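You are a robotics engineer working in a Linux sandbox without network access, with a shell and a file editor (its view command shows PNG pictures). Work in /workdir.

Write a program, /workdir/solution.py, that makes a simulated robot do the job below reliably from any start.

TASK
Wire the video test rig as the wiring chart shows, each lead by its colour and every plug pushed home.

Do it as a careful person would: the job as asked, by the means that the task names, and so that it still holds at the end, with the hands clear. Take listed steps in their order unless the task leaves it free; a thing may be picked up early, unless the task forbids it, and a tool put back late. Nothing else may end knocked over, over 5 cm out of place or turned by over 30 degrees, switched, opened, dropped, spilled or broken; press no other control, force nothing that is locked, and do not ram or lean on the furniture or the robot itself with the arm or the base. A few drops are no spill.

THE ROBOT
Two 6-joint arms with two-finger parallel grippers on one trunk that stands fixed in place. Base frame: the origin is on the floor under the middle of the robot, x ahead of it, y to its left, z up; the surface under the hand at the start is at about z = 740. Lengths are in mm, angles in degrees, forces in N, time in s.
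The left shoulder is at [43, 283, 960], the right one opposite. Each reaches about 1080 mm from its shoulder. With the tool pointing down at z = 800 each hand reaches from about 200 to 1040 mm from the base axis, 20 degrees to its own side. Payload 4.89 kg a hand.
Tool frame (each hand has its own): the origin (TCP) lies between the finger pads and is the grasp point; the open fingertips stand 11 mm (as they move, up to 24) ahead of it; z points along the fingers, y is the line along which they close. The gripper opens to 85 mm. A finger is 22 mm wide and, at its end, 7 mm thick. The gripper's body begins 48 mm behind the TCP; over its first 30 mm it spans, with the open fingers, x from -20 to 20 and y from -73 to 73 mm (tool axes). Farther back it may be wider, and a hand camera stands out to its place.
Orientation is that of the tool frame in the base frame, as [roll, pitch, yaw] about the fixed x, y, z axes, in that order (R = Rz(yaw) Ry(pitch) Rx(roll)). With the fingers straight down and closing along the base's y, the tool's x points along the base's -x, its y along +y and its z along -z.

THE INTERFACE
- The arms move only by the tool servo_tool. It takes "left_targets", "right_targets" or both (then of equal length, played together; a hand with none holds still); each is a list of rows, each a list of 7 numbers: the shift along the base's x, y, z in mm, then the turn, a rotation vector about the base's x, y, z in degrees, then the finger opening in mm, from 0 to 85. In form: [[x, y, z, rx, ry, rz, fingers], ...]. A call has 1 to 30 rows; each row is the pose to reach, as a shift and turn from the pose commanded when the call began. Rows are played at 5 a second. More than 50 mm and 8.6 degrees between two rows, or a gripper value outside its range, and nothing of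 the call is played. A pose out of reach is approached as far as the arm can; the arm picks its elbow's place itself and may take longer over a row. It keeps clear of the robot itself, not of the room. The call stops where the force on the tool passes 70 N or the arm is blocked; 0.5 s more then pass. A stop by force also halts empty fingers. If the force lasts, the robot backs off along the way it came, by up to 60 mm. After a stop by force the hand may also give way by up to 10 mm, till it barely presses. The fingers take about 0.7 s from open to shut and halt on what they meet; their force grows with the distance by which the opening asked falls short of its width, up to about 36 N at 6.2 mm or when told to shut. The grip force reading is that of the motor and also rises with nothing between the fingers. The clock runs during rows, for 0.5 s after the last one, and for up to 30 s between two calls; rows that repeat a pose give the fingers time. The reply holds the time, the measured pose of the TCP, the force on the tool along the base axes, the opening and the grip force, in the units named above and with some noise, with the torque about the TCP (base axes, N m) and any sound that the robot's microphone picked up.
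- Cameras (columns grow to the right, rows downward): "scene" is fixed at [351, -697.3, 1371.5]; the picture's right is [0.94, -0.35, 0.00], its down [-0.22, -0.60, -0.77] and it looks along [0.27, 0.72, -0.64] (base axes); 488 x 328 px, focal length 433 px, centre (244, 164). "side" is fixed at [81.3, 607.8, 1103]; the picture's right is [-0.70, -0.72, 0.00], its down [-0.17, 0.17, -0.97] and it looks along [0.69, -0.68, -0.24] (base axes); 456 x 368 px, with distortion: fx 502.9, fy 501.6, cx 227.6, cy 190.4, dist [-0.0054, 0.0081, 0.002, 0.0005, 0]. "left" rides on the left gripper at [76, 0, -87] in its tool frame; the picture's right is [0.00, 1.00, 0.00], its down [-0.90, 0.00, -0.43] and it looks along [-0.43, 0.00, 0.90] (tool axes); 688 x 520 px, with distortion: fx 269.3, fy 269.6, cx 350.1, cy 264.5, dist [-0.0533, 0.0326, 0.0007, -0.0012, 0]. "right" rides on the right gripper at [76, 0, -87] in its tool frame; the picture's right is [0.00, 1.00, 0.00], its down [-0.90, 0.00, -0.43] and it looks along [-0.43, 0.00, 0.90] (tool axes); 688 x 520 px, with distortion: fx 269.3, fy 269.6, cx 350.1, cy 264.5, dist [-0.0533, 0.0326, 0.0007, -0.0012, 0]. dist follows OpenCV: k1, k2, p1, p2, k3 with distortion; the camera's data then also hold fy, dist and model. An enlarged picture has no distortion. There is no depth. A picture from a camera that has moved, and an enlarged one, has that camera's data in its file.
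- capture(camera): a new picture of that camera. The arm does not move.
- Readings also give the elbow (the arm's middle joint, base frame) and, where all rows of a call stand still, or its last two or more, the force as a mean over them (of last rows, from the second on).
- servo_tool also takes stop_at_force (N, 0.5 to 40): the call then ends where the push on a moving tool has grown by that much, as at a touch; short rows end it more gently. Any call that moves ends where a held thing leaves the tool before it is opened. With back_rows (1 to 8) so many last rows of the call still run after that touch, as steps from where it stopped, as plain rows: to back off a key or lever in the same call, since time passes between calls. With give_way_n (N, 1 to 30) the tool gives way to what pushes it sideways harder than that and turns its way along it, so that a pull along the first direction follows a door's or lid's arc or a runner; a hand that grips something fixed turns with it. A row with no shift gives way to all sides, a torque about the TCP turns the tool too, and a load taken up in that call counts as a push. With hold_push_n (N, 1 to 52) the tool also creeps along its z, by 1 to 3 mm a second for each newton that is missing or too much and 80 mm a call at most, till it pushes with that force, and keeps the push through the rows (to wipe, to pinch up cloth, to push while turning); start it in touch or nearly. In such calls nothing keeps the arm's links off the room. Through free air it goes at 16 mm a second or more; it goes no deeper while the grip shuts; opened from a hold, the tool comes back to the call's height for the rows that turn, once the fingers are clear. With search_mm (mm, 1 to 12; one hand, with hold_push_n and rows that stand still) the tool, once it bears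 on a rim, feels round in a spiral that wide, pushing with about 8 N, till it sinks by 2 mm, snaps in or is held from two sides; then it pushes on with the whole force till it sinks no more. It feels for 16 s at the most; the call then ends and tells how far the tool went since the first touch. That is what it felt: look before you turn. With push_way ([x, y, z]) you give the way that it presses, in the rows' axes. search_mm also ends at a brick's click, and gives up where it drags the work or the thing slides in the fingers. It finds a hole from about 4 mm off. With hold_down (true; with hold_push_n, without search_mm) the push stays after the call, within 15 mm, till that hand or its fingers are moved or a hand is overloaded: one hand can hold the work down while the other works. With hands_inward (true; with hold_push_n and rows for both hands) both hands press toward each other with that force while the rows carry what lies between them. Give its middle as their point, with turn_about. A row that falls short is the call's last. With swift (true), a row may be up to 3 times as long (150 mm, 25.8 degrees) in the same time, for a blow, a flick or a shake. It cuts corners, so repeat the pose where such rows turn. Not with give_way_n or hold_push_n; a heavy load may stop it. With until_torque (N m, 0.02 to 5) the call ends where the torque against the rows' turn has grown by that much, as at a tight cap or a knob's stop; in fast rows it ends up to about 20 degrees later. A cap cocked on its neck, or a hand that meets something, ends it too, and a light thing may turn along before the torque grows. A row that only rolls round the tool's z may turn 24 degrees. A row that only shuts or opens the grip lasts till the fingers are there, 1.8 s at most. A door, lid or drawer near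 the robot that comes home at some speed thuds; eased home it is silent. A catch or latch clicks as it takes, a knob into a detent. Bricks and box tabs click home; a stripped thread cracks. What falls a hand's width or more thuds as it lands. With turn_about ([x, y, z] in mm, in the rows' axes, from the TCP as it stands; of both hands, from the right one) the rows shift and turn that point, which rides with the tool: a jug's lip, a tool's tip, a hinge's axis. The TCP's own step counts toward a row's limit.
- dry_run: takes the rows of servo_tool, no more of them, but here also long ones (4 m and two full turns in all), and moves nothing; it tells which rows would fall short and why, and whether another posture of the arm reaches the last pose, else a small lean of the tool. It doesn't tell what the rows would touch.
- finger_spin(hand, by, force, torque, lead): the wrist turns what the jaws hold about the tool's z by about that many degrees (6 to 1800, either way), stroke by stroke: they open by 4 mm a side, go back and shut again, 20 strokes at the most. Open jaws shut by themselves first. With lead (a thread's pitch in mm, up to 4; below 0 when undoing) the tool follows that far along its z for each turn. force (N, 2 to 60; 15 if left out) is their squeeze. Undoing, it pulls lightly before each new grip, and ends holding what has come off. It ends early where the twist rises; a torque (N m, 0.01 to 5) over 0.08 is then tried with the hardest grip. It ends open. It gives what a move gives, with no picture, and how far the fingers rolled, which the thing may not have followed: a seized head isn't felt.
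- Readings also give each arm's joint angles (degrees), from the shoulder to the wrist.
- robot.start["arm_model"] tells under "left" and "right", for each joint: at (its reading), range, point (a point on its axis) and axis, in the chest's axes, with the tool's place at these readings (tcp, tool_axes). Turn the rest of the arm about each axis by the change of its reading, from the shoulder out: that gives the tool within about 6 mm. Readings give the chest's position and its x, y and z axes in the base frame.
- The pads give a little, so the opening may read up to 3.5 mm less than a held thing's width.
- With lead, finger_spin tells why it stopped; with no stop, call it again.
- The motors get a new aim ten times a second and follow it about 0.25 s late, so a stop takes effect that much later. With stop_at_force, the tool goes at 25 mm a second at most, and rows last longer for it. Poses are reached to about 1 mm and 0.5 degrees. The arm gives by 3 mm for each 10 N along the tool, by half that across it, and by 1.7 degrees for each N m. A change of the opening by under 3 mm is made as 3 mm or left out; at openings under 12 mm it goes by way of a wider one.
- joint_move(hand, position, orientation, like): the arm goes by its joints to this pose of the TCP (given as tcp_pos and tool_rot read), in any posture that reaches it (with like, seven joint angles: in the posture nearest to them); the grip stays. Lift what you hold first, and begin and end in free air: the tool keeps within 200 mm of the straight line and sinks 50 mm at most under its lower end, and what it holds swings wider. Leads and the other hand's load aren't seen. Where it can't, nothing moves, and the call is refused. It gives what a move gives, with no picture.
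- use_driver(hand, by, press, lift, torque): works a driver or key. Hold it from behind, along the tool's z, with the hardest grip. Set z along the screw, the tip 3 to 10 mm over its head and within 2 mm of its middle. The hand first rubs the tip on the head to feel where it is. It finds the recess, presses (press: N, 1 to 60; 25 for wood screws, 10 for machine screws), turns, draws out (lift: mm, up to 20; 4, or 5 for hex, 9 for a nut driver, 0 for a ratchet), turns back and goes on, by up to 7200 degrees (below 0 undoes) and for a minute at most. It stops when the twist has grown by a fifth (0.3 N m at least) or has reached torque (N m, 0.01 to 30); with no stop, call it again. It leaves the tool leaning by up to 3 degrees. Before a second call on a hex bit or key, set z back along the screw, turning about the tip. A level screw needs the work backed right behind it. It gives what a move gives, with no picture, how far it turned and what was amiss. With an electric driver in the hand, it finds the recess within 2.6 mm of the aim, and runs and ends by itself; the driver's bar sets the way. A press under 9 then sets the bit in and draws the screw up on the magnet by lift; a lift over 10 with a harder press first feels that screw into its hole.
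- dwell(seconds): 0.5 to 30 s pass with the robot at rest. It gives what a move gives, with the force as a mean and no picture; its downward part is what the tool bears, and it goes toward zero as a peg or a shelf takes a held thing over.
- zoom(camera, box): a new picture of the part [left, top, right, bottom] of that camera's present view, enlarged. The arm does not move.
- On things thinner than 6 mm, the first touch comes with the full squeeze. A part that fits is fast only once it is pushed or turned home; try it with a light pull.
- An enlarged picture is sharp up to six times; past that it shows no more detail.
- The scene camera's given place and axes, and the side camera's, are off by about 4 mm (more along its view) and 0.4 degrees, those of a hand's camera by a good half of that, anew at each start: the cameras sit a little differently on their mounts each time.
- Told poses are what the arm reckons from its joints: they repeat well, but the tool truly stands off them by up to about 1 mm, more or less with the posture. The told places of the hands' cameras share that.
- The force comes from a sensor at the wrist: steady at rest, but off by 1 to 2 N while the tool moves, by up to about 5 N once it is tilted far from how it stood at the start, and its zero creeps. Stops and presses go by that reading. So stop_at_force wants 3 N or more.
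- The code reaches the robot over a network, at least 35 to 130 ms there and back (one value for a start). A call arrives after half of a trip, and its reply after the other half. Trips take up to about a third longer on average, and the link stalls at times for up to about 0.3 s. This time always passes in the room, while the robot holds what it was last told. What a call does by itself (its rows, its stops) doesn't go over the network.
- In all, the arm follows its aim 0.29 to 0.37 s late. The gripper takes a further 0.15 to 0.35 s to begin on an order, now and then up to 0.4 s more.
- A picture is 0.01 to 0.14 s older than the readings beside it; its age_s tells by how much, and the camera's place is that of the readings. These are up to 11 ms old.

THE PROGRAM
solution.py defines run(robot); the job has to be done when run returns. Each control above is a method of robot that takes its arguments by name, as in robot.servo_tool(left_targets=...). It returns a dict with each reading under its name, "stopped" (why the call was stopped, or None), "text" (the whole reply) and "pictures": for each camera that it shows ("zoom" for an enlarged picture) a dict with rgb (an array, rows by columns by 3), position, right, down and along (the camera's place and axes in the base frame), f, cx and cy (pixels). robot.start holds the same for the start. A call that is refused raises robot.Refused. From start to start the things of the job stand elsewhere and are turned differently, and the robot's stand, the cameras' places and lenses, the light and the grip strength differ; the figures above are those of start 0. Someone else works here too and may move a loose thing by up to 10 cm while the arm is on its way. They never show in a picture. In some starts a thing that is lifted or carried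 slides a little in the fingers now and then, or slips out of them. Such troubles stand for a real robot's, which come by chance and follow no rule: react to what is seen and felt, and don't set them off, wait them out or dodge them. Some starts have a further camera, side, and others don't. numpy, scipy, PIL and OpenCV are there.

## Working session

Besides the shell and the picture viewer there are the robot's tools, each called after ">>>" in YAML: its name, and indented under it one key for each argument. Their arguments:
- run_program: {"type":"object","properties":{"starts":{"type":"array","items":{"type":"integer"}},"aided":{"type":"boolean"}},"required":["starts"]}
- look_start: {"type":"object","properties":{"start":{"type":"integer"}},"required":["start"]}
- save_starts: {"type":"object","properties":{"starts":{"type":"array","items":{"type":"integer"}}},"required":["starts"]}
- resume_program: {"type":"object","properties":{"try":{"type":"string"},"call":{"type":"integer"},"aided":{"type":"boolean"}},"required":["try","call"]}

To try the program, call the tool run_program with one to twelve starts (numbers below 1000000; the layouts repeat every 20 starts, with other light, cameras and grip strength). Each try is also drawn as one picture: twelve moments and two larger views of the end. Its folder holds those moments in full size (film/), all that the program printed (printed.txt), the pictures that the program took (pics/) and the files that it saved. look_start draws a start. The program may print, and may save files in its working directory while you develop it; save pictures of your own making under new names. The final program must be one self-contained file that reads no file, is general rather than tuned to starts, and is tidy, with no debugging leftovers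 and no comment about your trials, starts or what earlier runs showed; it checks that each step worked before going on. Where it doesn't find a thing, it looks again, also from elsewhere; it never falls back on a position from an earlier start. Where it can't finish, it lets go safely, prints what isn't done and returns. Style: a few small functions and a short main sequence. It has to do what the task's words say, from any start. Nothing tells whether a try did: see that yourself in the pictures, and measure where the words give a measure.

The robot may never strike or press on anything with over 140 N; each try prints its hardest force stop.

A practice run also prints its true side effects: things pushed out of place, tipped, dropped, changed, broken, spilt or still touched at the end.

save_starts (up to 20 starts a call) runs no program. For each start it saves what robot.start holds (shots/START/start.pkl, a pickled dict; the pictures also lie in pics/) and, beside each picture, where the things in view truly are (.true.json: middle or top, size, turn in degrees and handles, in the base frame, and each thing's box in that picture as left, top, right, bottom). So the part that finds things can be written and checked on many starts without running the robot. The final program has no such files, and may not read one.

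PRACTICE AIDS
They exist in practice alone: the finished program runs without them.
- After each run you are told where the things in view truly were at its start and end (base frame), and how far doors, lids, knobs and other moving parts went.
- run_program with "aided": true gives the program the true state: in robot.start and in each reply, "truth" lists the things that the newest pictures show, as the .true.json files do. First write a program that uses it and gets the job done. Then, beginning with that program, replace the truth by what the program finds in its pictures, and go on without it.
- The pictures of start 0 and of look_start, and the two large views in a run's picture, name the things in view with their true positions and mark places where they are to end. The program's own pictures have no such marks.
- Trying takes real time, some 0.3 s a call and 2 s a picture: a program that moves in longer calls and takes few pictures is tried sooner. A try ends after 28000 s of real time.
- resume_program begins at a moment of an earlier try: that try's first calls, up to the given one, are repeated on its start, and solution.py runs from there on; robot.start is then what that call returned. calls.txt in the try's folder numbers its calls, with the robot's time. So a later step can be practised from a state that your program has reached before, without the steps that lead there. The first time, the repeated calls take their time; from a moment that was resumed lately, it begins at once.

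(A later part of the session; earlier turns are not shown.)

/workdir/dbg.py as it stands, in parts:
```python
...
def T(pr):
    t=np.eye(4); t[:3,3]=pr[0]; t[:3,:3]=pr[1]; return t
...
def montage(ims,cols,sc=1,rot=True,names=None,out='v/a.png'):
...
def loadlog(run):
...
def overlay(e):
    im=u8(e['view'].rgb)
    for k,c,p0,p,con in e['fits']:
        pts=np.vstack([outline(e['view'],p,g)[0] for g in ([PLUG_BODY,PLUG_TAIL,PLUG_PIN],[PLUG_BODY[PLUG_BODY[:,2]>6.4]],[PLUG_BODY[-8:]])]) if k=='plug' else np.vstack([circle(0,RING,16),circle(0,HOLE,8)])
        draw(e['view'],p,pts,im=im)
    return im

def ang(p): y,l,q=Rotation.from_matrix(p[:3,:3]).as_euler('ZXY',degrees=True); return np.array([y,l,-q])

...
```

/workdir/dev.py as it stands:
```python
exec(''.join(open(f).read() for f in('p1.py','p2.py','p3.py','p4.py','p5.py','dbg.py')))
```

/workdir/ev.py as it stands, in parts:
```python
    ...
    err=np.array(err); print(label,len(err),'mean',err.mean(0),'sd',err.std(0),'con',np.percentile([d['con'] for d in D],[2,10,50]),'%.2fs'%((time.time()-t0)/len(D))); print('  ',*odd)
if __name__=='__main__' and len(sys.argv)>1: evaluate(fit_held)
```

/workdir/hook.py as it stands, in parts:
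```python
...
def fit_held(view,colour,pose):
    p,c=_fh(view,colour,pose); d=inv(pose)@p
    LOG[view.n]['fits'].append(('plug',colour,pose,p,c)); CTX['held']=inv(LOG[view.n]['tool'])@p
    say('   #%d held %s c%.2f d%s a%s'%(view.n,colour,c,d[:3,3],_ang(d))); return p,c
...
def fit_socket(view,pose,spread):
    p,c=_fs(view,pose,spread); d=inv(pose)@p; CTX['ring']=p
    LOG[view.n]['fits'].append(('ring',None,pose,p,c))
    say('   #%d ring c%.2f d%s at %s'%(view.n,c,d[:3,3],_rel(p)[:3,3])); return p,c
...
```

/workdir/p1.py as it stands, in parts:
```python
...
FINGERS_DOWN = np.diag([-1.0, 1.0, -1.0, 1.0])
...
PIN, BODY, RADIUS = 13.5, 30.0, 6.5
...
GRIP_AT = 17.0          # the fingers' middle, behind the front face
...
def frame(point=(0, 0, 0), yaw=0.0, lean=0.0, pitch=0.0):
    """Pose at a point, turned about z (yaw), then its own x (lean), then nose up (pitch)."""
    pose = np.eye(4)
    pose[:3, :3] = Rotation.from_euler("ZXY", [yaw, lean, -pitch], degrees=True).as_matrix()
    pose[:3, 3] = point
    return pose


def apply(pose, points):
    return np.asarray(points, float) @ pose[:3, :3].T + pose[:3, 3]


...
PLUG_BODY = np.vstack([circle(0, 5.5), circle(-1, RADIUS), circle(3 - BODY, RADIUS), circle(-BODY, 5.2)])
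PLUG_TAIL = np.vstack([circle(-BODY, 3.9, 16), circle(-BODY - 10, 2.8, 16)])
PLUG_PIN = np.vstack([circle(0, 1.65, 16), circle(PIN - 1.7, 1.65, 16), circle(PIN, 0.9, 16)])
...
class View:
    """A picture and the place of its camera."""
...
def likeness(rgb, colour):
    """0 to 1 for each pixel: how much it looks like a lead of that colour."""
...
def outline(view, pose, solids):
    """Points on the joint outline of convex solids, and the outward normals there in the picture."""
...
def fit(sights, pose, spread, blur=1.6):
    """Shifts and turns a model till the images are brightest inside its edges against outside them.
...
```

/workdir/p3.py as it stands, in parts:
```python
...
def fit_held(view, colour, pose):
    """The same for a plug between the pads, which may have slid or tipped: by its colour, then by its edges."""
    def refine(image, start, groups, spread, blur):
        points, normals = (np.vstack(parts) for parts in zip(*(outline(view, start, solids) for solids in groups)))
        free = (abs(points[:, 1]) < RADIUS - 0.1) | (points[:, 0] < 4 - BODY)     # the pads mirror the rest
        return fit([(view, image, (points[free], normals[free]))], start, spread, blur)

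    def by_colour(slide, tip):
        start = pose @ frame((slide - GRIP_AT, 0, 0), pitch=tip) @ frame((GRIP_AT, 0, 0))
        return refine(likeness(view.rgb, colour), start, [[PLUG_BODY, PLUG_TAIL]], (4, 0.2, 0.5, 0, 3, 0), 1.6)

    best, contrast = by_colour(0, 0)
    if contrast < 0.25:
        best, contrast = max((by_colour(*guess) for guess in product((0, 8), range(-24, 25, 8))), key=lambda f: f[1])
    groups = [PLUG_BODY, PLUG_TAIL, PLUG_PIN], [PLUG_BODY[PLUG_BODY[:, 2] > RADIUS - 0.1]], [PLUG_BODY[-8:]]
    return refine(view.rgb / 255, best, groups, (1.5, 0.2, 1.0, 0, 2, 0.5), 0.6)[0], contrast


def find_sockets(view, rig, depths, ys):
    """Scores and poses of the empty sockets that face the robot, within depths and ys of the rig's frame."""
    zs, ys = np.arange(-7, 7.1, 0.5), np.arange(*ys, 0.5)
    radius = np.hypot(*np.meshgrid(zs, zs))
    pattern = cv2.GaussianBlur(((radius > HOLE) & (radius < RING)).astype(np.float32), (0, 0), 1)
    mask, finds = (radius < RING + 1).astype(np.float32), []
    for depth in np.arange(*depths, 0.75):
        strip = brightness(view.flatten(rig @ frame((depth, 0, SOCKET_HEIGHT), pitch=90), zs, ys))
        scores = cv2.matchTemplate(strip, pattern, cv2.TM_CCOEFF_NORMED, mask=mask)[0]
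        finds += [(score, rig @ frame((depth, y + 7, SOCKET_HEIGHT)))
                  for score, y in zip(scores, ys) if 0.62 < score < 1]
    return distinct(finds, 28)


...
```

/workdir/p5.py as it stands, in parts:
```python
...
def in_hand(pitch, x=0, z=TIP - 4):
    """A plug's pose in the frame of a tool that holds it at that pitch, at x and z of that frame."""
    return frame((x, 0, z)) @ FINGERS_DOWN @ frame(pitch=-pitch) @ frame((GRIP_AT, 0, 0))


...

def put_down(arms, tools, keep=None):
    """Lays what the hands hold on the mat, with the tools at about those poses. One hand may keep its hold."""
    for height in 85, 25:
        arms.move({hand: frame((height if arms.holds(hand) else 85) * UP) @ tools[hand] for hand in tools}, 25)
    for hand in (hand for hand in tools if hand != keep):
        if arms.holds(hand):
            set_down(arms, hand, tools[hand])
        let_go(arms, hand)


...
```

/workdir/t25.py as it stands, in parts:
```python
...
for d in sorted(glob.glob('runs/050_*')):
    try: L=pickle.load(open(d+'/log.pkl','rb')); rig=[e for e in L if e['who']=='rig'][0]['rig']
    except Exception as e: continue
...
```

```bash
cd /workdir && cat > t26.py <<'E'
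exec(open('dev.py').read())
import json,os
L=loadlog('053_start137'); e=L[265]; rig=[x for x in L if x['who']=='rig'][0]['rig']
def pics(r): return sorted(glob.glob(r+'/pics/*_zoom.json'),key=lambda f:int(os.path.basename(f).split('_')[0]))
k=sum('jpg' in x for x in L[:265]); jd=json.load(open(pics('runs/053_start137')[k]))
A=e['axes']@e['tool'][:3,:3]; nom=apply(inv(e['tool']),jd['position']); cal=apply(inv(e['tool']),e['position']); print(nom,cal)
def load(i):
    f=pics('runs/052_start137')[i]; j=json.load(open(f)); j['rgb']=np.array(Image.open(f[:-4]+'png').convert('RGB'))
    ax=np.array([j['right'],j['down'],j['along']]); t=np.eye(4); t[:3,:3]=Rotation.from_matrix(ax.T@A).as_matrix(); t[:3,3]=j['position']-t[:3,:3]@nom
    return View(j,apply(t,cal),e['tint']),t
v,t=load(67); print('tool',(inv(rig)@t)[:3,3],ang(inv(rig)@t@FINGERS_DOWN),'dev',(inv(rig)@e['tool'])[:3,3],ang(inv(rig)@e['tool']@FINGERS_DOWN))
p0=t@inv(e['tool'])@e['fits'][0][2]
ims=[overlay(e)]
for dz in (0,-0.5,0.5):
    q=p0@frame((0,0,dz)); p,c=fit_held(v,'orange',q); d=inv(p0)@p; print('c %.2f'%c,d[:3,3],ang(d),'tip',apply(inv(rig)@p,(PIN,0,0)))
    if not dz: ims.append(overlay(dict(view=v,fits=[('plug',0,q,p,c)])))
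print('dev tip',apply(inv(rig)@e['fits'][0][3],(PIN,0,0)))
v2,_=load(68); r,c=fit_socket(v2,L[266]['fits'][0][2],(2,3,1.5,0,0,0)); print('ring',(inv(rig)@r)[:3,3],c)
ims+=[likeness(e['view'].rgb,'orange'),likeness(v.rgb,'orange')]
montage(ims,2,1.0)
E
python t26.py
```

```text
[ 75.17   1.37 -88.09] [ 75.99  -2.7  -87.85]
tool [-53.38 253.8   62.48] [ 0.43  0.17 14.16] dev [-53.13 253.08  62.1 ] [ 0.04  0.19 14.3 ]
c 0.26 [ 1.1  -0.14 -0.65] [-0.18  0.01  1.3 ] tip [-17.03 253.95  41.45]
c 0.29 [ 1.1  -0.13 -0.65] [-0.17  0.01  1.29] tip [-17.03 253.95  41.45]
c 0.27 [ 1.08 -0.13 -0.64] [-0.17  0.01  1.29] tip [-17.04 253.96  41.46]
dev tip [-16.28 253.17  40.87]
ring [  0.7  254.03  41.76] 0.5644004
```

View /workdir/v/a.png

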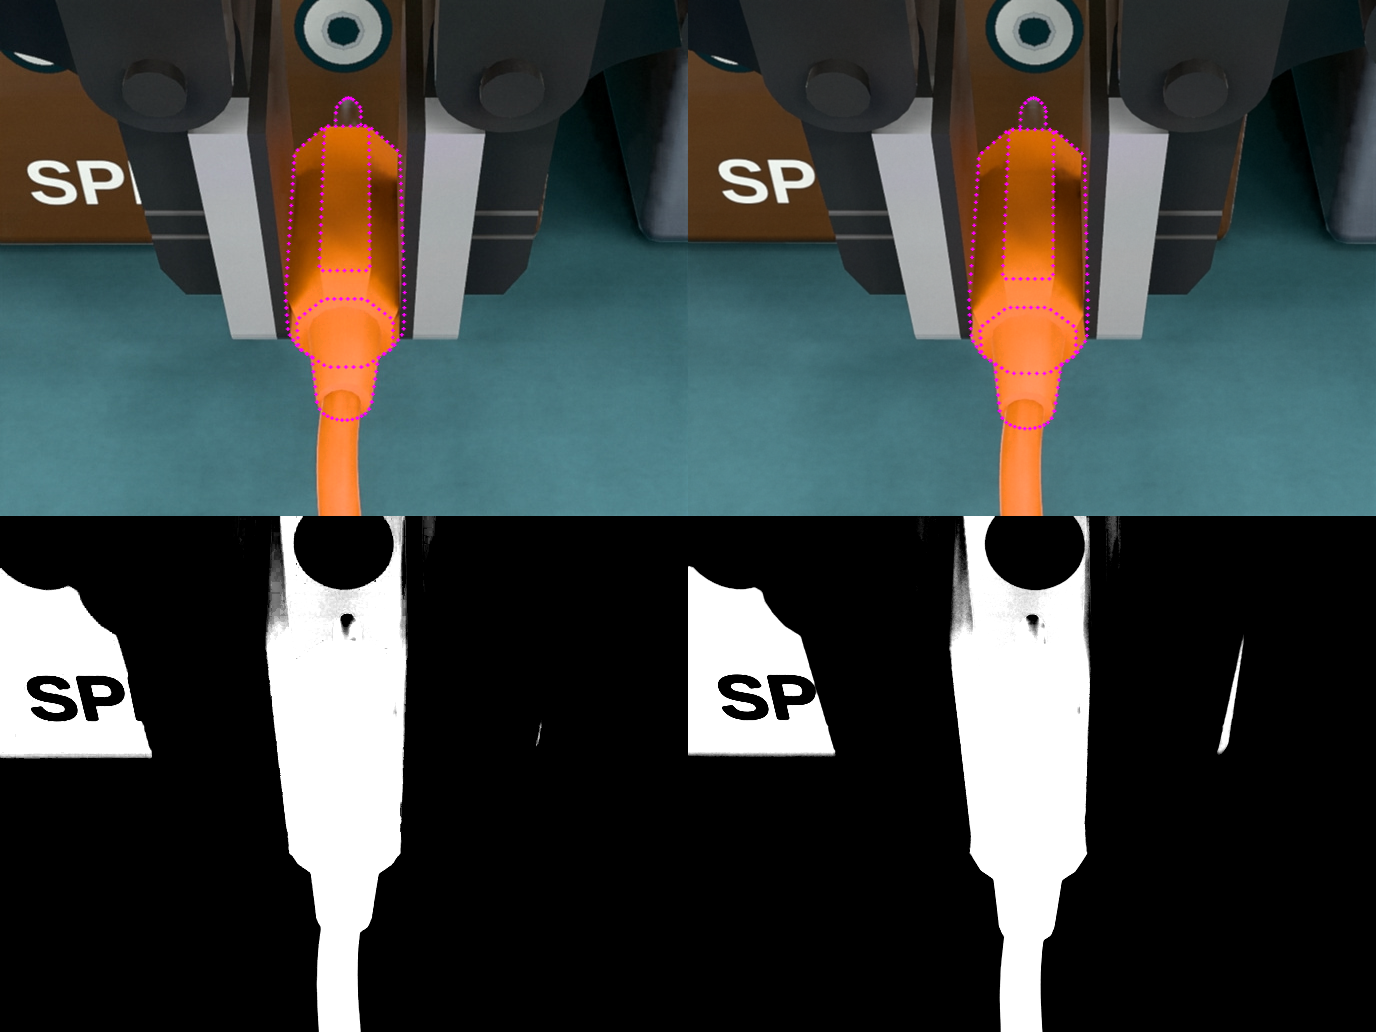

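```bash
cd /workdir && cat >> t26.py <<'E'
rng=np.random.default_rng(0)
g0=t@in_hand(14)
print('guess offsets',(inv(g0)@p0)[:3,3],ang(inv(g0)@p0))
for n in range(24):
    q=p0@frame(rng.normal(0,[0.3,0.02,0.3]),pitch=rng.normal(0,0.3))
    p,c=fit_held(v,'orange',q); d=inv(p0)@p; print('c %.2f'%c,d[:3,3],ang(d),'tip',apply(inv(rig)@p,(PIN,0,0)))
E
python t26.py | tail -25; grep -h "held orange" runs/0[345][0-9]_*/trace.txt | awk '{print $5}' | sort | uniq -c | head -30
```

```text
guess offsets [-0.16  0.   -1.23] [ 0.    0.   -0.21]
c 0.31 [ 0.98 -0.13 -0.59] [-0.16 -0.    1.1 ] tip [-17.14 253.96  41.46]
c 0.32 [ 2.04 -0.25  1.96] [-0.52  0.12 10.68] tip [-16.31 253.74  46.26]
c 0.27 [ 1.08 -0.14 -0.63] [-0.18  0.01  1.31] tip [-17.05 253.95  41.48]
c 0.29 [ 1.09 -0.14 -0.65] [-0.18  0.01  1.28] tip [-17.03 253.95  41.45]
c 0.32 [ 1.07 -0.13 -0.66] [-0.16 -0.    1.17] tip [-17.05 253.97  41.42]
c 0.25 [ 1.06 -0.14 -0.62] [-0.18  0.01  1.29] tip [-17.06 253.95  41.48]
c 0.27 [ 1.07 -0.13 -0.62] [-0.17  0.01  1.28] tip [-17.06 253.96  41.47]
c 0.26 [ 0.99 -0.14 -0.57] [-0.18  0.01  1.23] tip [-17.13 253.95  41.51]
c 0.26 [ 1.07 -0.13 -0.63] [-0.17  0.01  1.28] tip [-17.06 253.96  41.47]
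c 0.33 [ 2.91 -0.13 -1.5 ] [-0.34  0.05  4.8 ] tip [-15.26 253.93  41.42]
c 0.32 [ 1.93 -0.28  3.73] [-0.58  0.16 15.63] tip [-16.68 253.69  49.16]
c 0.33 [ 2.07 -0.24  1.93] [-0.52  0.11 10.59] tip [-16.28 253.75  46.2 ]
c 0.28 [ 0.86 -0.14 -0.49] [-0.17  0.01  1.1 ] tip [-17.27 253.95  41.57]
c 0.28 [ 1.06 -0.14 -0.62] [-0.18  0.01  1.27] tip [-17.07 253.95  41.48]
c 0.27 [ 1.09 -0.14 -0.65] [-0.17  0.01  1.28] tip [-17.03 253.95  41.45]
c 0.31 [ 0.88 -0.13 -0.52] [-0.15 -0.    1.03] tip [-17.25 253.96  41.52]
c 0.32 [ 0.99 -0.13 -0.6 ] [-0.15 -0.    1.12] tip [-17.13 253.96  41.47]
c 0.31 [ 0.84 -0.14 -0.45] [-0.14  0.01  1.23] tip [-17.28 253.96  41.64]
c 0.26 [ 1.03 -0.14 -0.6 ] [-0.17  0.01  1.27] tip [-17.09 253.95  41.5 ]
c 0.32 [ 1.09 -0.12 -0.67] [-0.15 -0.    1.17] tip [-17.04 253.97  41.4 ]
c 0.26 [ 1.09 -0.14 -0.64] [-0.18  0.01  1.3 ] tip [-17.04 253.95  41.46]
c 0.31 [ 0.95 -0.13 -0.57] [-0.16 -0.    1.07] tip [-17.17 253.96  41.48]
c 0.27 [ 1.   -0.14 -0.58] [-0.17  0.01  1.24] tip [-17.13 253.95  41.51]
c 0.25 [ 1.06 -0.14 -0.61] [-0.18  0.01  1.3 ] tip [-17.07 253.95  41.49]
      4 c0.25
      3 c0.26
      7 c0.28
      5 c0.29
      8 c0.30
     11 c0.31
     10 c0.32
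     14 c0.33
     13 c0.34
      4 c0.35
      7 c0.36
      3 c0.38
      2 c0.39
      1 c0.40
      2 c0.42
      5 c0.43
      5 c0.44
      8 c0.45
     20 c0.46
      7 c0.47
     15 c0.48
     11 c0.49
      6 c0.50
      3 c0.51
```

```bash
cd /workdir; nproc; free -g | head -2; cat > t27.py <<'E'
# all held pictures whose first colour fit is weak: every candidate with its colour and edge score
import os; os.environ['OMP_NUM_THREADS']='1'; os.environ['OPENBLAS_NUM_THREADS']='1'
exec(open('dev.py').read())
cv2.setNumThreads(1)
from multiprocessing import Pool
def refine(view,image,start,groups,spread,blur):
    points, normals = (np.vstack(parts) for parts in zip(*(outline(view, start, solids) for solids in groups)))
    free = (abs(points[:, 1]) < RADIUS - 0.1) | (points[:, 0] < 4 - BODY)
    return fit([(view, image, (points[free], normals[free]))], start, spread, blur)
G=[PLUG_BODY, PLUG_TAIL, PLUG_PIN], [PLUG_BODY[PLUG_BODY[:, 2] > RADIUS - 0.1]], [PLUG_BODY[-8:]]
def cand(view,colour,pose,slide,tip):
    start = pose @ frame((slide - GRIP_AT, 0, 0), pitch=tip) @ frame((GRIP_AT, 0, 0))
    return refine(view,likeness(view.rgb, colour), start, [[PLUG_BODY, PLUG_TAIL]], (4, 0.2, 0.5, 0, 3, 0), 1.6)
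def edges(view,p): return refine(view,view.rgb/255,p,G,(1.5, 0.2, 1.0, 0, 2, 0.5), 0.6)
def work(run):
    try: L=loadlog(run)
    except Exception as x: return []
    out=[]
    for k,e in enumerate(L):
        if e['who']=='line_up' and e['fits'] and e['fits'][0][0]=='plug':
            _,colour,p0,p,c=e['fits'][0]; d=inv(p0)@p
            if c>0.34 and abs(ang(d)[2])<4 and abs(d[0,3])<4: continue
            v=e['view']; first=cand(v,colour,p0,0,0)
            if first[1]>0.29 and abs(ang(d)[2])<4 and abs(d[0,3])<4: del e['view']; continue
            C=[first]+[cand(v,colour,p0,*g) for g in product((0,8),range(-24,25,8)) if g!=(0,0)]
            nxt=[]
            for x in L[k+1:]:
                if x['who']=='servo':
                    if x['by'] in('let_go','put_down'): break
                    nxt.append(x['by'][0]+('*' if any('snap' in s for s in x['extra']) else ''))
            out.append(dict(run=run,k=k,colour=colour,p0=p0,p=p,c=c,next=''.join(nxt),C=[(q,cc,*edges(v,q)) for q,cc in C])); del e['view']
    return out
if __name__=='__main__':
    runs=[d[5:] for d in sorted(glob.glob('runs/0[345][0-9]_*')) if os.path.exists(d+'/log.pkl') and d[5:8]>='033']
    print(len(runs),flush=True)
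    with Pool(os.cpu_count()) as P: R=sum(P.map(work,runs,1),[])
    pickle.dump(R,open('weak.pkl','wb')); print(len(R))
E
time python t27.py
```

```text
2
               total        used        free      shared  buff/cache   available
Mem:               3           0           3           0           0           3
84
81
real	3m33.510s
user	6m11.432s
sys	0m42.368s
```

```bash
cd /workdir && cat > t28.py <<'E'
exec(open('dev.py').read())
R=pickle.load(open('weak.pkl','rb'))
def desc(r,c):
    d=inv(r['p0'])@c[2]; t=apply(d,(PIN,0,0))-[PIN,0,0]; return 'c%.2f e%.3f x%4.1f z%4.1f p%3.0f'%(c[1],c[3],t[0],t[2],ang(d)[2]),t
n=0
for r in R:
    C=r['C']; a=C[0]; b=max(C,key=lambda c:c[1]); e=max(C,key=lambda c:c[3])
    da,db,de=(desc(r,x) for x in (a,b,e))
    same=norm(da[1]-db[1])<1 and norm(da[1]-de[1])<1
    if same: n+=1; continue
    print(r['run'][:3]+r['run'][9:],r['k'],r['colour'][:3],'|',da[0],'|',db[0],'|',de[0],'| used z%.1f'%apply(inv(r['p0'])@r['p'],(PIN,0,0))[2],r['next'][:14])
print(n,'agree')
E
python t28.py
```

```text
034205 403 whi | c0.46 e0.434 x 1.0 z 1.1 p  7 | c0.47 e0.434 x 1.0 z 1.0 p  7 | c0.39 e0.436 x-0.7 z 1.5 p  5 | used z1.0 leeeep*
035221 440 ora | c0.24 e0.351 x-1.3 z-3.9 p -9 | c0.29 e0.351 x-1.3 z-4.0 p -9 | c0.27 e0.355 x-0.3 z-4.7 p -9 | used z-4.0 eeeeep*
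035222 585 ora | c0.25 e0.327 x-2.8 z-1.1 p -1 | c0.30 e0.344 x 1.7 z-2.5 p  4 | c0.21 e0.352 x 1.2 z-2.6 p  3 | used z-1.2 leeeep*
035222 588 ora | c0.29 e0.322 x 2.1 z-0.7 p  2 | c0.30 e0.327 x 3.9 z-1.0 p  5 | c0.28 e0.331 x 4.3 z-1.3 p  5 | used z-1.0 eeeep*
035222 656 pur | c0.41 e0.386 x 1.9 z 0.3 p  5 | c0.44 e0.386 x 2.3 z 0.1 p  6 | c0.35 e0.388 x 3.0 z-0.3 p  6 | used z0.2 eeeeprrrr*
035226 365 ora | c0.27 e0.421 x 2.1 z-0.1 p  1 | c0.29 e0.336 x 1.5 z11.2 p 22 | c0.29 e0.430 x 1.9 z-0.0 p  0 | used z-0.1 eeeep*
035227 135 blu | c0.29 e0.303 x 1.8 z 4.2 p  9 | c0.40 e0.313 x-0.8 z 4.8 p  5 | c0.23 e0.318 x-0.6 z 4.6 p  5 | used z4.3 eeeeprr*
037240 257 gre | c0.21 e0.289 x 6.7 z 5.6 p  7 | c0.38 e0.299 x 4.3 z 6.9 p  5 | c0.37 e0.301 x 4.1 z 7.1 p  5 | used z6.1 eeeeprrppp
037240 371 red | c0.44 e0.377 x 3.8 z-0.8 p  4 | c0.45 e0.378 x 3.9 z-0.8 p  4 | c0.40 e0.385 x 1.0 z-0.1 p  1 | used z-0.8 leeeeprpppp*
038246 63 pur | c0.45 e0.350 x 4.2 z-0.2 p -5 | c0.45 e0.350 x 4.2 z-0.2 p -5 | c0.33 e0.357 x 2.9 z 0.6 p -6 | used z-0.1 eeeep*
040255 527 pur | c0.45 e0.376 x 2.0 z 0.8 p  5 | c0.47 e0.360 x 4.7 z 0.7 p 10 | c0.36 e0.379 x 1.5 z 1.0 p  4 | used z0.8 eeeep*
044247 257 ora | c0.29 e0.342 x 0.5 z-0.2 p -0 | c0.31 e0.290 x 1.3 z 5.0 p 10 | c0.21 e0.345 x 0.5 z-0.3 p -0 | used z-0.2 eeeep*
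044247 495 pur | c0.23 e0.313 x-3.5 z 1.0 p -0 | c0.34 e0.273 x 4.5 z-2.8 p  4 | c0.26 e0.328 x-5.2 z 2.0 p -1 | used z-3.0 eeeeprrpppp*
044254 82 blu | c0.46 e0.349 x 3.5 z-0.5 p  5 | c0.47 e0.349 x 3.5 z-0.5 p  5 | c0.36 e0.353 x 0.9 z-0.1 p  1 | used z-0.5 eeeeeprr*
044256 438 whi | c0.26 e0.482 x-0.4 z-3.5 p -3 | c0.41 e0.479 x 0.8 z-4.1 p -2 | c0.37 e0.489 x-0.1 z-3.6 p -2 | used z-3.8 eeeep*
048247 437 whi | c0.18 e0.320 x-4.9 z-4.0 p-11 | c0.20 e0.316 x-3.6 z-5.0 p-10 | c0.14 e0.325 x-4.5 z-4.4 p-10 | used z-4.4 lllleeeeep*
048247 440 whi | c0.19 e0.327 x 1.6 z 1.6 p  4 | c0.22 e0.313 x32.4 z-21.8 p-28 | c0.19 e0.336 x 1.7 z 1.4 p  4 | used z-21.7 llleeeeep*
048247 443 whi | c0.13 e0.236 x-1.0 z 0.5 p  3 | c0.15 e0.235 x-0.6 z 0.5 p  3 | c0.11 e0.263 x-3.4 z12.1 p 17 | used z0.6 lleeeeep*
048247 449 whi | c0.19 e0.336 x-4.1 z-4.7 p-10 | c0.20 e0.270 x 1.3 z10.5 p 29 | c0.13 e0.342 x-4.8 z-2.4 p -8 | used z-4.7 eeeeep*
048256 476 whi | c0.42 e0.468 x 3.0 z 0.7 p  5 | c0.43 e0.465 x 3.1 z 0.7 p  5 | c0.40 e0.481 x-0.1 z 1.5 p  1 | used z0.7 eeeeprr*
049260 336 red | c0.47 e0.409 x 4.8 z-0.4 p  6 | c0.50 e0.412 x 4.9 z-0.5 p  6 | c0.39 e0.426 x 1.5 z 0.2 p  1 | used z-0.4 eeeeprr*
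049268 267 gre | c0.42 e0.339 x 5.1 z 0.3 p  6 | c0.46 e0.339 x 5.2 z 0.2 p  6 | c0.31 e0.349 x 1.7 z 0.9 p  1 | used z0.3 eeeeprr*
049271 701 whi | c0.23 e0.404 x17.7 z 5.8 p 11 | c0.28 e0.447 x12.5 z 7.0 p  5 | c0.28 e0.447 x12.5 z 7.0 p  5 | used z7.4 leeeep*
049271 704 whi | c0.23 e0.491 x 0.8 z-0.2 p  1 | c0.31 e0.498 x-0.5 z 0.4 p -0 | c0.21 e0.499 x-0.3 z 0.3 p -0 | used z0.4 eeeep*
57 agree
```

```bash
cd /workdir && cp p3.py p3_v4.py && python - <<'E'
s=open('p3.py').read()
old=s[s.index('    best, contrast = by_colour(0, 0)'):s.index('def find_sockets(')]
new='''    guesses = [by_colour(0, 0)]
    if guesses[0][1] < 0.25:
        guesses += [by_colour(*guess) for guess in product((0, 8), range(-24, 25, 8))]
    groups = [PLUG_BODY, PLUG_TAIL, PLUG_PIN], [PLUG_BODY[PLUG_BODY[:, 2] > RADIUS - 0.1]], [PLUG_BODY[-8:]]
    fits = [refine(view.rgb / 255, guess, groups, (1.5, 0.2, 1.0, 0, 2, 0.5), 0.6) for guess, _ in guesses]
    return max(fits, key=lambda f: f[1])[0], max(contrast for _, contrast in guesses)


'''
open('p3.py','w').write(s.replace(old,new))
E
diff p3_v4.py p3.py; time python t26.py | tail -24 | awk '{print $1,$2,$NF,$(NF-1)}' | tr '\n' ';'
```

```text
67,69c67,69
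<     best, contrast = by_colour(0, 0)
<     if contrast < 0.25:
<         best, contrast = max((by_colour(*guess) for guess in product((0, 8), range(-24, 25, 8))), key=lambda f: f[1])
---
>     guesses = [by_colour(0, 0)]
>     if guesses[0][1] < 0.25:
>         guesses += [by_colour(*guess) for guess in product((0, 8), range(-24, 25, 8))]
71c71,72
<     return refine(view.rgb / 255, best, groups, (1.5, 0.2, 1.0, 0, 2, 0.5), 0.6)[0], contrast
---
>     fits = [refine(view.rgb / 255, guess, groups, (1.5, 0.2, 1.0, 0, 2, 0.5), 0.6) for guess, _ in guesses]
>     return max(fits, key=lambda f: f[1])[0], max(contrast for _, contrast in guesses)
c 0.31 41.56] 253.94;c 0.32 41.47] 253.95;c 0.27 41.48] 253.95;c 0.29 41.45] 253.95;c 0.32 41.51] 253.94;c 0.25 41.48] 253.95;c 0.27 41.47] 253.96;c 0.26 41.51] 253.95;c 0.26 41.47] 253.96;c 0.33 41.54] 253.94;c 0.32 41.55] 253.94;c 0.33 41.33] 253.97;c 0.28 41.57] 253.95;c 0.28 41.48] 253.95;c 0.27 41.45] 253.95;c 0.31 41.56] 253.94;c 0.32 41.47] 253.95;c 0.31 41.49] 253.94;c 0.26 ] 41.5;c 0.32 41.47] 253.95;c 0.26 41.46] 253.95;c 0.31 41.55] 253.94;c 0.27 41.51] 253.95;c 0.25 41.49] 253.95;
real	0m51.824s
user	0m50.551s
sys	0m4.960s
```

```bash
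cd /workdir && cat p1.py p2.py p3.py p4.py p5.py > solution.py && cp solution.py sol_v5.py && python -c "import solution" && awk 'length>120' solution.py; diff sol_v4.py solution.py | grep -c '^[<>]'
```

```text
9
```

>>> run_program:
  starts: [140,141,142,143,144,145,146,147,148,149]

```text
start 140: the program ran to its end; ended at 1009 s after 437 calls; force stops 0; side effects: none; picture: runs/054_start140/film.png
truly, at the start (base frame, mm): video lead middle [742.0, 48.0, 753.0]; jack plug middle [742.0, 280.0, 756.0], turned -59.0 degrees; jack plug middle [742.0, -184.0, 756.0], turned -20.0 degrees; audio lead middle [711.0, -98.0, 753.0]; jack plug middle [711.0, 134.0, 756.0], turned -62.0 degrees; jack plug middle [711.0, -330.0, 756.0], turned -53.0 degrees; video lead middle [680.0, 36.0, 753.0]; jack plug middle [680.0, 268.0, 756.0], turned -62.0 degrees; jack plug middle [680.0, -196.0, 756.0], turned -53.0 degrees; video lead middle [649.0, -84.0, 753.0]; jack plug middle [649.0, 148.0, 756.0], turned -63.0 degrees; jack plug middle [649.0, -316.0, 756.0], turned -32.0 degrees; audio lead middle [618.0, 54.0, 753.0]; jack plug middle [618.0, 286.0, 756.0], turned -40.0 degrees; jack plug middle [618.0, -178.0, 756.0], turned -24.0 degrees; video lead middle [587.0, -96.0, 753.0]
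truly, at the end (base frame, mm): video lead middle [652.0, -39.0, 769.0]; jack plug middle [770.0, 42.0, 792.0], turned 3.0 degrees; jack plug middle [770.0, -122.0, 792.0], turned 108.0 degrees; audio lead middle [650.0, 190.0, 770.0]; jack plug middle [770.0, 241.0, 792.0], turned 83.0 degrees; jack plug middle [770.0, 138.0, 792.0], turned 131.0 degrees; video lead middle [652.0, -256.0, 768.0]; jack plug middle [770.0, -198.0, 792.0], turned 12.0 degrees; jack plug middle [770.0, -310.0, 792.0], turned 94.0 degrees; video lead middle [663.0, -25.0, 778.0]; jack plug middle [770.0, 106.0, 792.0], turned 65.0 degrees; jack plug middle [770.0, -154.0, 792.0], turned -105.0 degrees; audio lead middle [649.0, 229.0, 772.0]; jack plug middle [770.0, 285.0, 792.0], turned -175.0 degrees; jack plug middle [770.0, 170.0, 792.0], turned -5.0 degrees; video lead middle [649.0, -20.0, 770.0]

start 141: the program ran to its end; ended at 915 s after 408 calls; force stops 0; side effects: none; picture: runs/054_start141/film.png
truly, at the start (base frame, mm): video lead middle [735.0, -6.0, 753.0]; jack plug middle [736.0, 226.0, 756.0], turned -68.0 degrees; jack plug middle [735.0, -238.0, 756.0], turned -14.0 degrees; audio lead middle [704.0, -152.0, 753.0]; jack plug middle [704.0, 80.0, 756.0], turned -70.0 degrees; jack plug middle [703.0, -384.0, 756.0], turned -48.0 degrees; video lead middle [673.0, -18.0, 753.0]; jack plug middle [674.0, 214.0, 756.0], turned -70.0 degrees; jack plug middle [673.0, -250.0, 756.0], turned -48.0 degrees; video lead middle [642.0, -138.0, 753.0]; jack plug middle [643.0, 94.0, 756.0], turned -67.0 degrees; jack plug middle [641.0, -370.0, 756.0], turned -25.0 degrees; audio lead middle [611.0, 0.0, 753.0]; jack plug middle [612.0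, 232.0, 756.0], turned -39.0 degrees; jack plug middle [611.0, -232.0, 756.0], turned -19.0 degrees; video lead middle [580.0, -150.0, 753.0]
truly, at the end (base frame, mm): video lead middle [645.0, -93.0, 769.0]; jack plug middle [764.0, -13.0, 792.0], turned 73.0 degrees; jack plug middle [763.0, -177.0, 792.0], turned 125.0 degrees; audio lead middle [643.0, 137.0, 770.0]; jack plug middle [764.0, 187.0, 792.0], turned 76.0 degrees; jack plug middle [764.0, 83.0, 792.0], turned 119.0 degrees; video lead middle [643.0, -307.0, 770.0]; jack plug middle [763.0, -253.0, 792.0], turned -89.0 degrees; jack plug middle [763.0, -365.0, 792.0], turned -159.0 degrees; video lead middle [656.0, -79.0, 778.0]; jack plug middle [764.0, 51.0, 792.0], turned 61.0 degrees; jack plug middle [763.0, -209.0, 792.0], turned 105.0 degrees; audio lead middle [643.0, 175.0, 772.0]; jack plug middle [764.0, 231.0, 792.0], turned 156.0 degrees; jack plug middle [764.0, 115.0, 792.0], turned -9.0 degrees; video lead middle [643.0, -75.0, 770.0]

start 142: the program ran to its end; ended at 919 s after 401 calls; force stops 0; side effects: none; picture: runs/054_start142/film.png
truly, at the start (base frame, mm): video lead middle [679.0, 102.0, 753.0]; jack plug middle [678.0, 334.0, 756.0], turned -68.0 degrees; jack plug middle [680.0, -130.0, 756.0], turned -14.0 degrees; audio lead middle [649.0, -44.0, 753.0]; jack plug middle [648.0, 188.0, 756.0], turned -69.0 degrees; jack plug middle [649.0, -276.0, 756.0], turned -47.0 degrees; video lead middle [617.0, 90.0, 753.0]; jack plug middle [616.0, 322.0, 756.0], turned -69.0 degrees; jack plug middle [618.0, -142.0, 756.0], turned -47.0 degrees; video lead middle [586.0, -30.0, 753.0]; jack plug middle [586.0, 202.0, 756.0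], turned -66.0 degrees; jack plug middle [587.0, -262.0, 756.0], turned -25.0 degrees; audio lead middle [555.0, 108.0, 753.0]; jack plug middle [554.0, 340.0, 756.0], turned -39.0 degrees; jack plug middle [556.0, -124.0, 756.0], turned -18.0 degrees; video lead middle [525.0, -42.0, 753.0]
truly, at the end (base frame, mm): video lead middle [589.0, 15.0, 769.0]; jack plug middle [707.0, 97.0, 792.0], turned 75.0 degrees; jack plug middle [708.0, -68.0, 792.0], turned 100.0 degrees; audio lead middle [586.0, 245.0, 770.0]; jack plug middle [707.0, 296.0, 792.0], turned 76.0 degrees; jack plug middle [707.0, 193.0, 792.0], turned 108.0 degrees; video lead middle [588.0, -198.0, 770.0]; jack plug middle [708.0, -143.0, 792.0], turned -66.0 degrees; jack plug middle [709.0, -255.0, 792.0], turned 125.0 degrees; video lead middle [600.0, 29.0, 778.0]; jack plug middle [707.0, 161.0, 792.0], turned -24.0 degrees; jack plug middle [708.0, -100.0, 792.0], turned -111.0 degrees; audio lead middle [586.0, 284.0, 772.0]; jack plug middle [707.0, 340.0, 792.0], turned -172.0 degrees; jack plug middle [707.0, 225.0, 792.0], turned 39.0 degrees; video lead middle [587.0, 34.0, 770.0]

start 143: the program ran to its end; ended at 919 s after 409 calls; force stops 0; side effects: none; picture: runs/054_start143/film.png
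truly, at the start (base frame, mm): video lead middle [692.0, 198.0, 753.0]; jack plug middle [692.0, 430.0, 756.0], turned -59.0 degrees; jack plug middle [692.0, -34.0, 756.0], turned -20.0 degrees; audio lead middle [661.0, 52.0, 753.0]; jack plug middle [661.0, 284.0, 756.0], turned -62.0 degrees; jack plug middle [661.0, -180.0, 756.0], turned -53.0 degrees; video lead middle [630.0, 186.0, 753.0]; jack plug middle [630.0, 418.0, 756.0], turned -62.0 degrees; jack plug middle [630.0, -46.0, 756.0], turned -53.0 degrees; video lead middle [599.0, 66.0, 753.0]; jack plug middle [599.0, 298.0, 756.0], turned -63.0 degrees; jack plug middle [599.0, -166.0, 756.0], turned -32.0 degrees; audio lead middle [568.0, 204.0, 753.0]; jack plug middle [568.0, 436.0, 756.0], turned -40.0 degrees; jack plug middle [568.0, -28.0, 756.0], turned -24.0 degrees; video lead middle [537.0, 54.0, 753.0]
truly, at the end (base frame, mm): video lead middle [602.0, 111.0, 769.0]; jack plug middle [720.0, 192.0, 792.0], turned 24.0 degrees; jack plug middle [720.0, 28.0, 792.0], turned -180.0 degrees; audio lead middle [599.0, 341.0, 770.0]; jack plug middle [720.0, 391.0, 792.0], turned 81.0 degrees; jack plug middle [720.0, 288.0, 792.0], turned -93.0 degrees; video lead middle [600.0, -102.0, 770.0]; jack plug middle [720.0, -48.0, 792.0], turned 74.0 degrees; jack plug middle [720.0, -160.0, 792.0], turned -126.0 degrees; video lead middle [613.0, 125.0, 778.0]; jack plug middle [720.0, 256.0, 792.0], turned 30.0 degrees; jack plug middle [720.0, -4.0, 792.0], turned -161.0 degrees; audio lead middle [599.0, 381.0, 772.0]; jack plug middle [720.0, 435.0, 792.0], turned 132.0 degrees; jack plug middle [720.0, 320.0, 792.0], turned -87.0 degrees; video lead middle [599.0, 130.0, 770.0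]

start 144: the program ran to its end; ended at 913 s after 411 calls; force stops 0; side effects: none; picture: runs/054_start144/film.png
truly, at the start (base frame, mm): video lead middle [787.0, 141.0, 753.0]; jack plug middle [785.0, 373.0, 756.0], turned -67.0 degrees; jack plug middle [788.0, -91.0, 756.0], turned -14.0 degrees; audio lead middle [756.0, -5.0, 753.0]; jack plug middle [755.0, 227.0, 756.0], turned -69.0 degrees; jack plug middle [758.0, -237.0, 756.0], turned -47.0 degrees; video lead middle [725.0, 129.0, 753.0]; jack plug middle [723.0, 361.0, 756.0], turned -69.0 degrees; jack plug middle [726.0, -103.0, 756.0], turned -47.0 degrees; video lead middle [694.0, 8.0, 753.0]; jack plug middle [693.0, 240.0, 756.0], turned -66.0 degrees; jack plug middle [696.0, -224.0, 756.0], turned -25.0 degrees; audio lead middle [663.0, 146.0, 753.0]; jack plug middle [661.0, 378.0, 756.0], turned -39.0 degrees; jack plug middle [664.0, -86.0, 756.0], turned -18.0 degrees; video lead middle [632.0, -4.0, 753.0]
truly, at the end (base frame, mm): video lead middle [697.0, 53.0, 769.0]; jack plug middle [815.0, 135.0, 792.0], turned 76.0 degrees; jack plug middle [816.0, -29.0, 792.0], turned 100.0 degrees; audio lead middle [693.0, 283.0, 770.0]; jack plug middle [814.0, 334.0, 792.0], turned -75.0 degrees; jack plug middle [814.0, 231.0, 792.0], turned -89.0 degrees; video lead middle [697.0, -160.0, 770.0]; jack plug middle [816.0, -105.0, 792.0], turned 8.0 degrees; jack plug middle [817.0, -217.0, 792.0], turned -105.0 degrees; video lead middle [708.0, 68.0, 778.0]; jack plug middle [815.0, 199.0, 792.0], turned 42.0 degrees; jack plug middle [816.0, -61.0, 792.0], turned 161.0 degrees; audio lead middle [693.0, 324.0, 771.0]; jack plug middle [814.0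, 378.0, 792.0], turned -164.0 degrees; jack plug middle [814.0, 263.0, 792.0], turned -89.0 degrees; video lead middle [694.0, 72.0, 770.0]

start 145: the program ran to its end; ended at 917 s after 401 calls; force stops 0; side effects: none; picture: runs/054_start145/film.png
truly, at the start (base frame, mm): video lead middle [692.0, 148.0, 753.0]; jack plug middle [692.0, 380.0, 756.0], turned -59.0 degrees; jack plug middle [692.0, -84.0, 756.0], turned -20.0 degrees; audio lead middle [661.0, 2.0, 753.0]; jack plug middle [661.0, 234.0, 756.0], turned -62.0 degrees; jack plug middle [661.0, -230.0, 756.0], turned -53.0 degrees; video lead middle [630.0, 136.0, 753.0]; jack plug middle [630.0, 368.0, 756.0], turned -62.0 degrees; jack plug middle [630.0, -96.0, 756.0], turned -53.0 degrees; video lead middle [599.0, 16.0, 753.0]; jack plug middle [599.0, 248.0, 756.0], turned -63.0 degrees; jack plug middle [599.0, -216.0, 756.0], turned -32.0 degrees; audio lead middle [568.0, 154.0, 753.0]; jack plug middle [568.0, 386.0, 756.0], turned -40.0 degrees; jack plug middle [568.0, -78.0, 756.0], turned -24.0 degrees; video lead middle [537.0, 4.0, 753.0]
truly, at the end (base frame, mm): video lead middle [602.0, 61.0, 769.0]; jack plug middle [720.0, 143.0, 792.0], turned 71.0 degrees; jack plug middle [720.0, -22.0, 792.0], turned 103.0 degrees; audio lead middle [600.0, 291.0, 770.0]; jack plug middle [721.0, 341.0, 792.0], turned 76.0 degrees; jack plug middle [720.0, 239.0, 792.0], turned 120.0 degrees; video lead middle [600.0, -152.0, 770.0]; jack plug middle [720.0, -97.0, 792.0], turned 75.0 degrees; jack plug middle [720.0, -210.0, 792.0], turned -166.0 degrees; video lead middle [613.0, 76.0, 778.0]; jack plug middle [720.0, 207.0, 792.0], turned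 7.0 degrees; jack plug middle [721.0, -54.0, 792.0], turned 135.0 degrees; audio lead middle [599.0, 330.0, 771.0]; jack plug middle [721.0, 385.0, 792.0], turned 120.0 degrees; jack plug middle [720.0, 271.0, 791.0], turned 173.0 degrees; video lead middle [599.0, 80.0, 770.0]

start 146: the program ran to its end; ended at 938 s after 398 calls; force stops 0; side effects: none; picture: runs/054_start146/film.png
truly, at the start (base frame, mm): video lead middle [677.0, -7.0, 753.0]; jack plug middle [679.0, 225.0, 756.0], turned -68.0 degrees; jack plug middle [676.0, -239.0, 756.0], turned -14.0 degrees; audio lead middle [645.0, -152.0, 753.0]; jack plug middle [647.0, 79.0, 756.0], turned -70.0 degrees; jack plug middle [644.0, -385.0, 756.0], turned -48.0 degrees; video lead middle [615.0, -18.0, 753.0]; jack plug middle [617.0, 214.0, 756.0], turned -70.0 degrees; jack plug middle [614.0, -250.0, 756.0], turned -48.0 degrees; video lead middle [583.0, -138.0, 753.0]; jack plug middle [585.0, 94.0, 756.0], turned -67.0 degrees; jack plug middle [582.0, -370.0, 756.0], turned -25.0 degrees; audio lead middle [554.0, 0.0, 753.0]; jack plug middle [555.0, 232.0, 756.0], turned -40.0 degrees; jack plug middle [552.0, -232.0, 756.0], turned -19.0 degrees; video lead middle [521.0, -150.0, 753.0]
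truly, at the end (base frame, mm): video lead middle [587.0, -94.0, 769.0]; jack plug middle [705.0, -13.0, 792.0], turned 51.0 degrees; jack plug middle [704.0, -178.0, 792.0], turned 101.0 degrees; audio lead middle [586.0, 137.0, 770.0]; jack plug middle [707.0, 186.0, 792.0], turned 7.0 degrees; jack plug middle [706.0, 83.0, 792.0], turned 114.0 degrees; video lead middle [584.0, -307.0, 770.0]; jack plug middle [704.0, -253.0, 792.0], turned -36.0 degrees; jack plug middle [703.0, -365.0, 792.0], turned -122.0 degrees; video lead middle [598.0, -79.0, 778.0]; jack plug middle [706.0, 51.0, 792.0], turned 33.0 degrees; jack plug middle [704.0, -209.0, 792.0], turned -153.0 degrees; audio lead middle [586.0, 176.0, 772.0]; jack plug middle [707.0, 230.0, 792.0], turned 102.0 degrees; jack plug middle [706.0, 115.0, 792.0], turned -25.0 degrees; video lead middle [584.0, -75.0, 770.0]

start 147: the program ran to its end; ended at 959 s after 423 calls; force stops 0; side effects: none; picture: runs/054_start147/film.png
truly, at the start (base frame, mm): video lead middle [728.0, 193.0, 753.0]; jack plug middle [730.0, 425.0, 756.0], turned -68.0 degrees; jack plug middle [725.0, -39.0, 756.0], turned -15.0 degrees; audio lead middle [695.0, 48.0, 753.0]; jack plug middle [697.0, 279.0, 756.0], turned -70.0 degrees; jack plug middle [692.0, -185.0, 756.0], turned -48.0 degrees; video lead middle [665.0, 182.0, 753.0]; jack plug middle [668.0, 414.0, 756.0], turned -70.0 degrees; jack plug middle [663.0, -50.0, 756.0], turned -48.0 degrees; video lead middle [633.0, 62.0, 753.0]; jack plug middle [636.0, 294.0, 756.0], turned -67.0 degrees; jack plug middle [631.0, -170.0, 756.0], turned -26.0 degrees; audio lead middle [604.0, 200.0, 753.0]; jack plug middle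 [606.0, 432.0, 756.0], turned -40.0 degrees; jack plug middle [601.0, -32.0, 756.0], turned -19.0 degrees; video lead middle [571.0, 51.0, 753.0]
truly, at the end (base frame, mm): video lead middle [636.0, 107.0, 769.0]; jack plug middle [756.0, 187.0, 792.0], turned 62.0 degrees; jack plug middle [754.0, 23.0, 792.0], turned 112.0 degrees; audio lead middle [637.0, 337.0, 770.0]; jack plug middle [758.0, 386.0, 792.0], turned 80.0 degrees; jack plug middle [757.0, 282.0, 792.0], turned -89.0 degrees; video lead middle [633.0, -107.0, 770.0]; jack plug middle [753.0, -53.0, 792.0], turned 70.0 degrees; jack plug middle [752.0, -165.0, 792.0], turned 133.0 degrees; video lead middle [648.0, 122.0, 778.0]; jack plug middle [757.0, 251.0, 792.0], turned 37.0 degrees; jack plug middle [754.0, -9.0, 792.0], turned -130.0 degrees; audio lead middle [637.0, 377.0, 771.0]; jack plug middle [759.0, 430.0, 792.0], turned -148.0 degrees; jack plug middle [757.0, 315.0, 792.0], turned -89.0 degrees; video lead middle [634.0, 126.0, 770.0]

start 148: the program ran to its end; ended at 928 s after 408 calls; force stops 0; side effects: none; picture: runs/054_start148/film.png
truly, at the start (base frame, mm): video lead middle [689.0, 192.0, 753.0]; jack plug middle [692.0, 424.0, 756.0], turned -69.0 degrees; jack plug middle [685.0, -40.0, 756.0], turned -15.0 degrees; audio lead middle [656.0, 46.0, 753.0]; jack plug middle [659.0, 278.0, 756.0], turned -70.0 degrees; jack plug middle [652.0, -186.0, 756.0], turned -48.0 degrees; video lead middle [627.0, 181.0, 753.0]; jack plug middle [630.0, 413.0, 756.0], turned -70.0 degrees; jack plug middle [623.0, -51.0, 756.0], turned -48.0 degrees; video lead middle [594.0, 61.0, 753.0]; jack plug middle [597.0, 293.0, 756.0],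 turned -68.0 degrees; jack plug middle [590.0, -171.0, 756.0], turned -26.0 degrees; audio lead middle [565.0, 200.0, 753.0]; jack plug middle [568.0, 431.0, 756.0], turned -40.0 degrees; jack plug middle [561.0, -32.0, 756.0], turned -19.0 degrees; video lead middle [532.0, 50.0, 753.0]
truly, at the end (base frame, mm): video lead middle [598.0, 105.0, 769.0]; jack plug middle [717.0, 185.0, 792.0], turned 72.0 degrees; jack plug middle [715.0, 19.0, 792.0], turned 100.0 degrees; audio lead middle [599.0, 336.0, 770.0]; jack plug middle [720.0, 384.0, 792.0], turned 80.0 degrees; jack plug middle [719.0, 281.0, 792.0], turned -90.0 degrees; video lead middle [593.0, -109.0, 770.0]; jack plug middle [714.0, -57.0, 792.0], turned -66.0 degrees; jack plug middle [712.0, -167.0, 792.0], turned -126.0 degrees; video lead middle [609.0, 119.0, 778.0]; jack plug middle [718.0, 249.0, 792.0], turned 58.0 degrees; jack plug middle [714.0, -13.0, 792.0], turned -141.0 degrees; audio lead middle [599.0, 375.0, 772.0]; jack plug middle [721.0, 428.0, 792.0], turned -118.0 degrees; jack plug middle [719.0, 313.0, 792.0], turned -88.0 degrees; video lead middle [595.0, 123.0, 770.0]

start 149: the program ran to its end; ended at 942 s after 412 calls; force stops 0; side effects: none; picture: runs/054_start149/film.png
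truly, at the start (base frame, mm): video lead middle [679.0, 56.0, 753.0]; jack plug middle [683.0, 288.0, 756.0], turned -150.0 degrees; jack plug middle [676.0, -176.0, 756.0], turned 1.0 degrees; audio lead middle [646.0, -90.0, 753.0]; jack plug middle [649.0, 142.0, 756.0], turned -151.0 degrees; jack plug middle [642.0, -322.0, 756.0], turned -5.0 degrees; video lead middle [617.0, 45.0, 753.0]; jack plug middle [620.0, 277.0, 756.0], turned -150.0 degrees; jack plug middle [613.0, -187.0, 756.0], turned -3.0 degrees; video lead middle [584.0, -75.0, 753.0]; jack plug middle [588.0, 157.0, 756.0], turned -146.0 degrees; jack plug middle [581.0, -307.0, 756.0], turned -5.0 degrees; audio lead middle [555.0, 64.0, 753.0]; jack plug middle [559.0, 296.0, 756.0], turned -144.0 degrees; jack plug middle [552.0, -168.0, 756.0], turned -3.0 degrees; video lead middle [522.0, -86.0, 753.0]
truly, at the end (base frame, mm): video lead middle [587.0, -30.0, 769.0]; jack plug middle [707.0, 49.0, 792.0], turned 73.0 degrees; jack plug middle [705.0, -115.0, 792.0], turned 115.0 degrees; audio lead middle [588.0, 198.0, 770.0]; jack plug middle [708.0, 242.0, 792.0], turned 76.0 degrees; jack plug middle [708.0, 145.0, 792.0], turned 162.0 degrees; video lead middle [583.0, -241.0, 770.0]; jack plug middle [704.0, -190.0, 792.0], turned -30.0 degrees; jack plug middle [702.0, -303.0, 792.0], turned -159.0 degrees; video lead middle [599.0, -16.0, 778.0]; jack plug middle [708.0, 113.0, 792.0], turned 27.0 degrees; jack plug middle [705.0, -146.0, 792.0], turned 128.0 degrees; audio lead middle [587.0, 233.0, 772.0]; jack plug middle [708.0, 286.0, 792.0], turned -98.0 degrees; jack plug middle [708.0, 177.0, 792.0], turned 30.0 degrees; video lead middle [585.0, -12.0, 770.0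]
```

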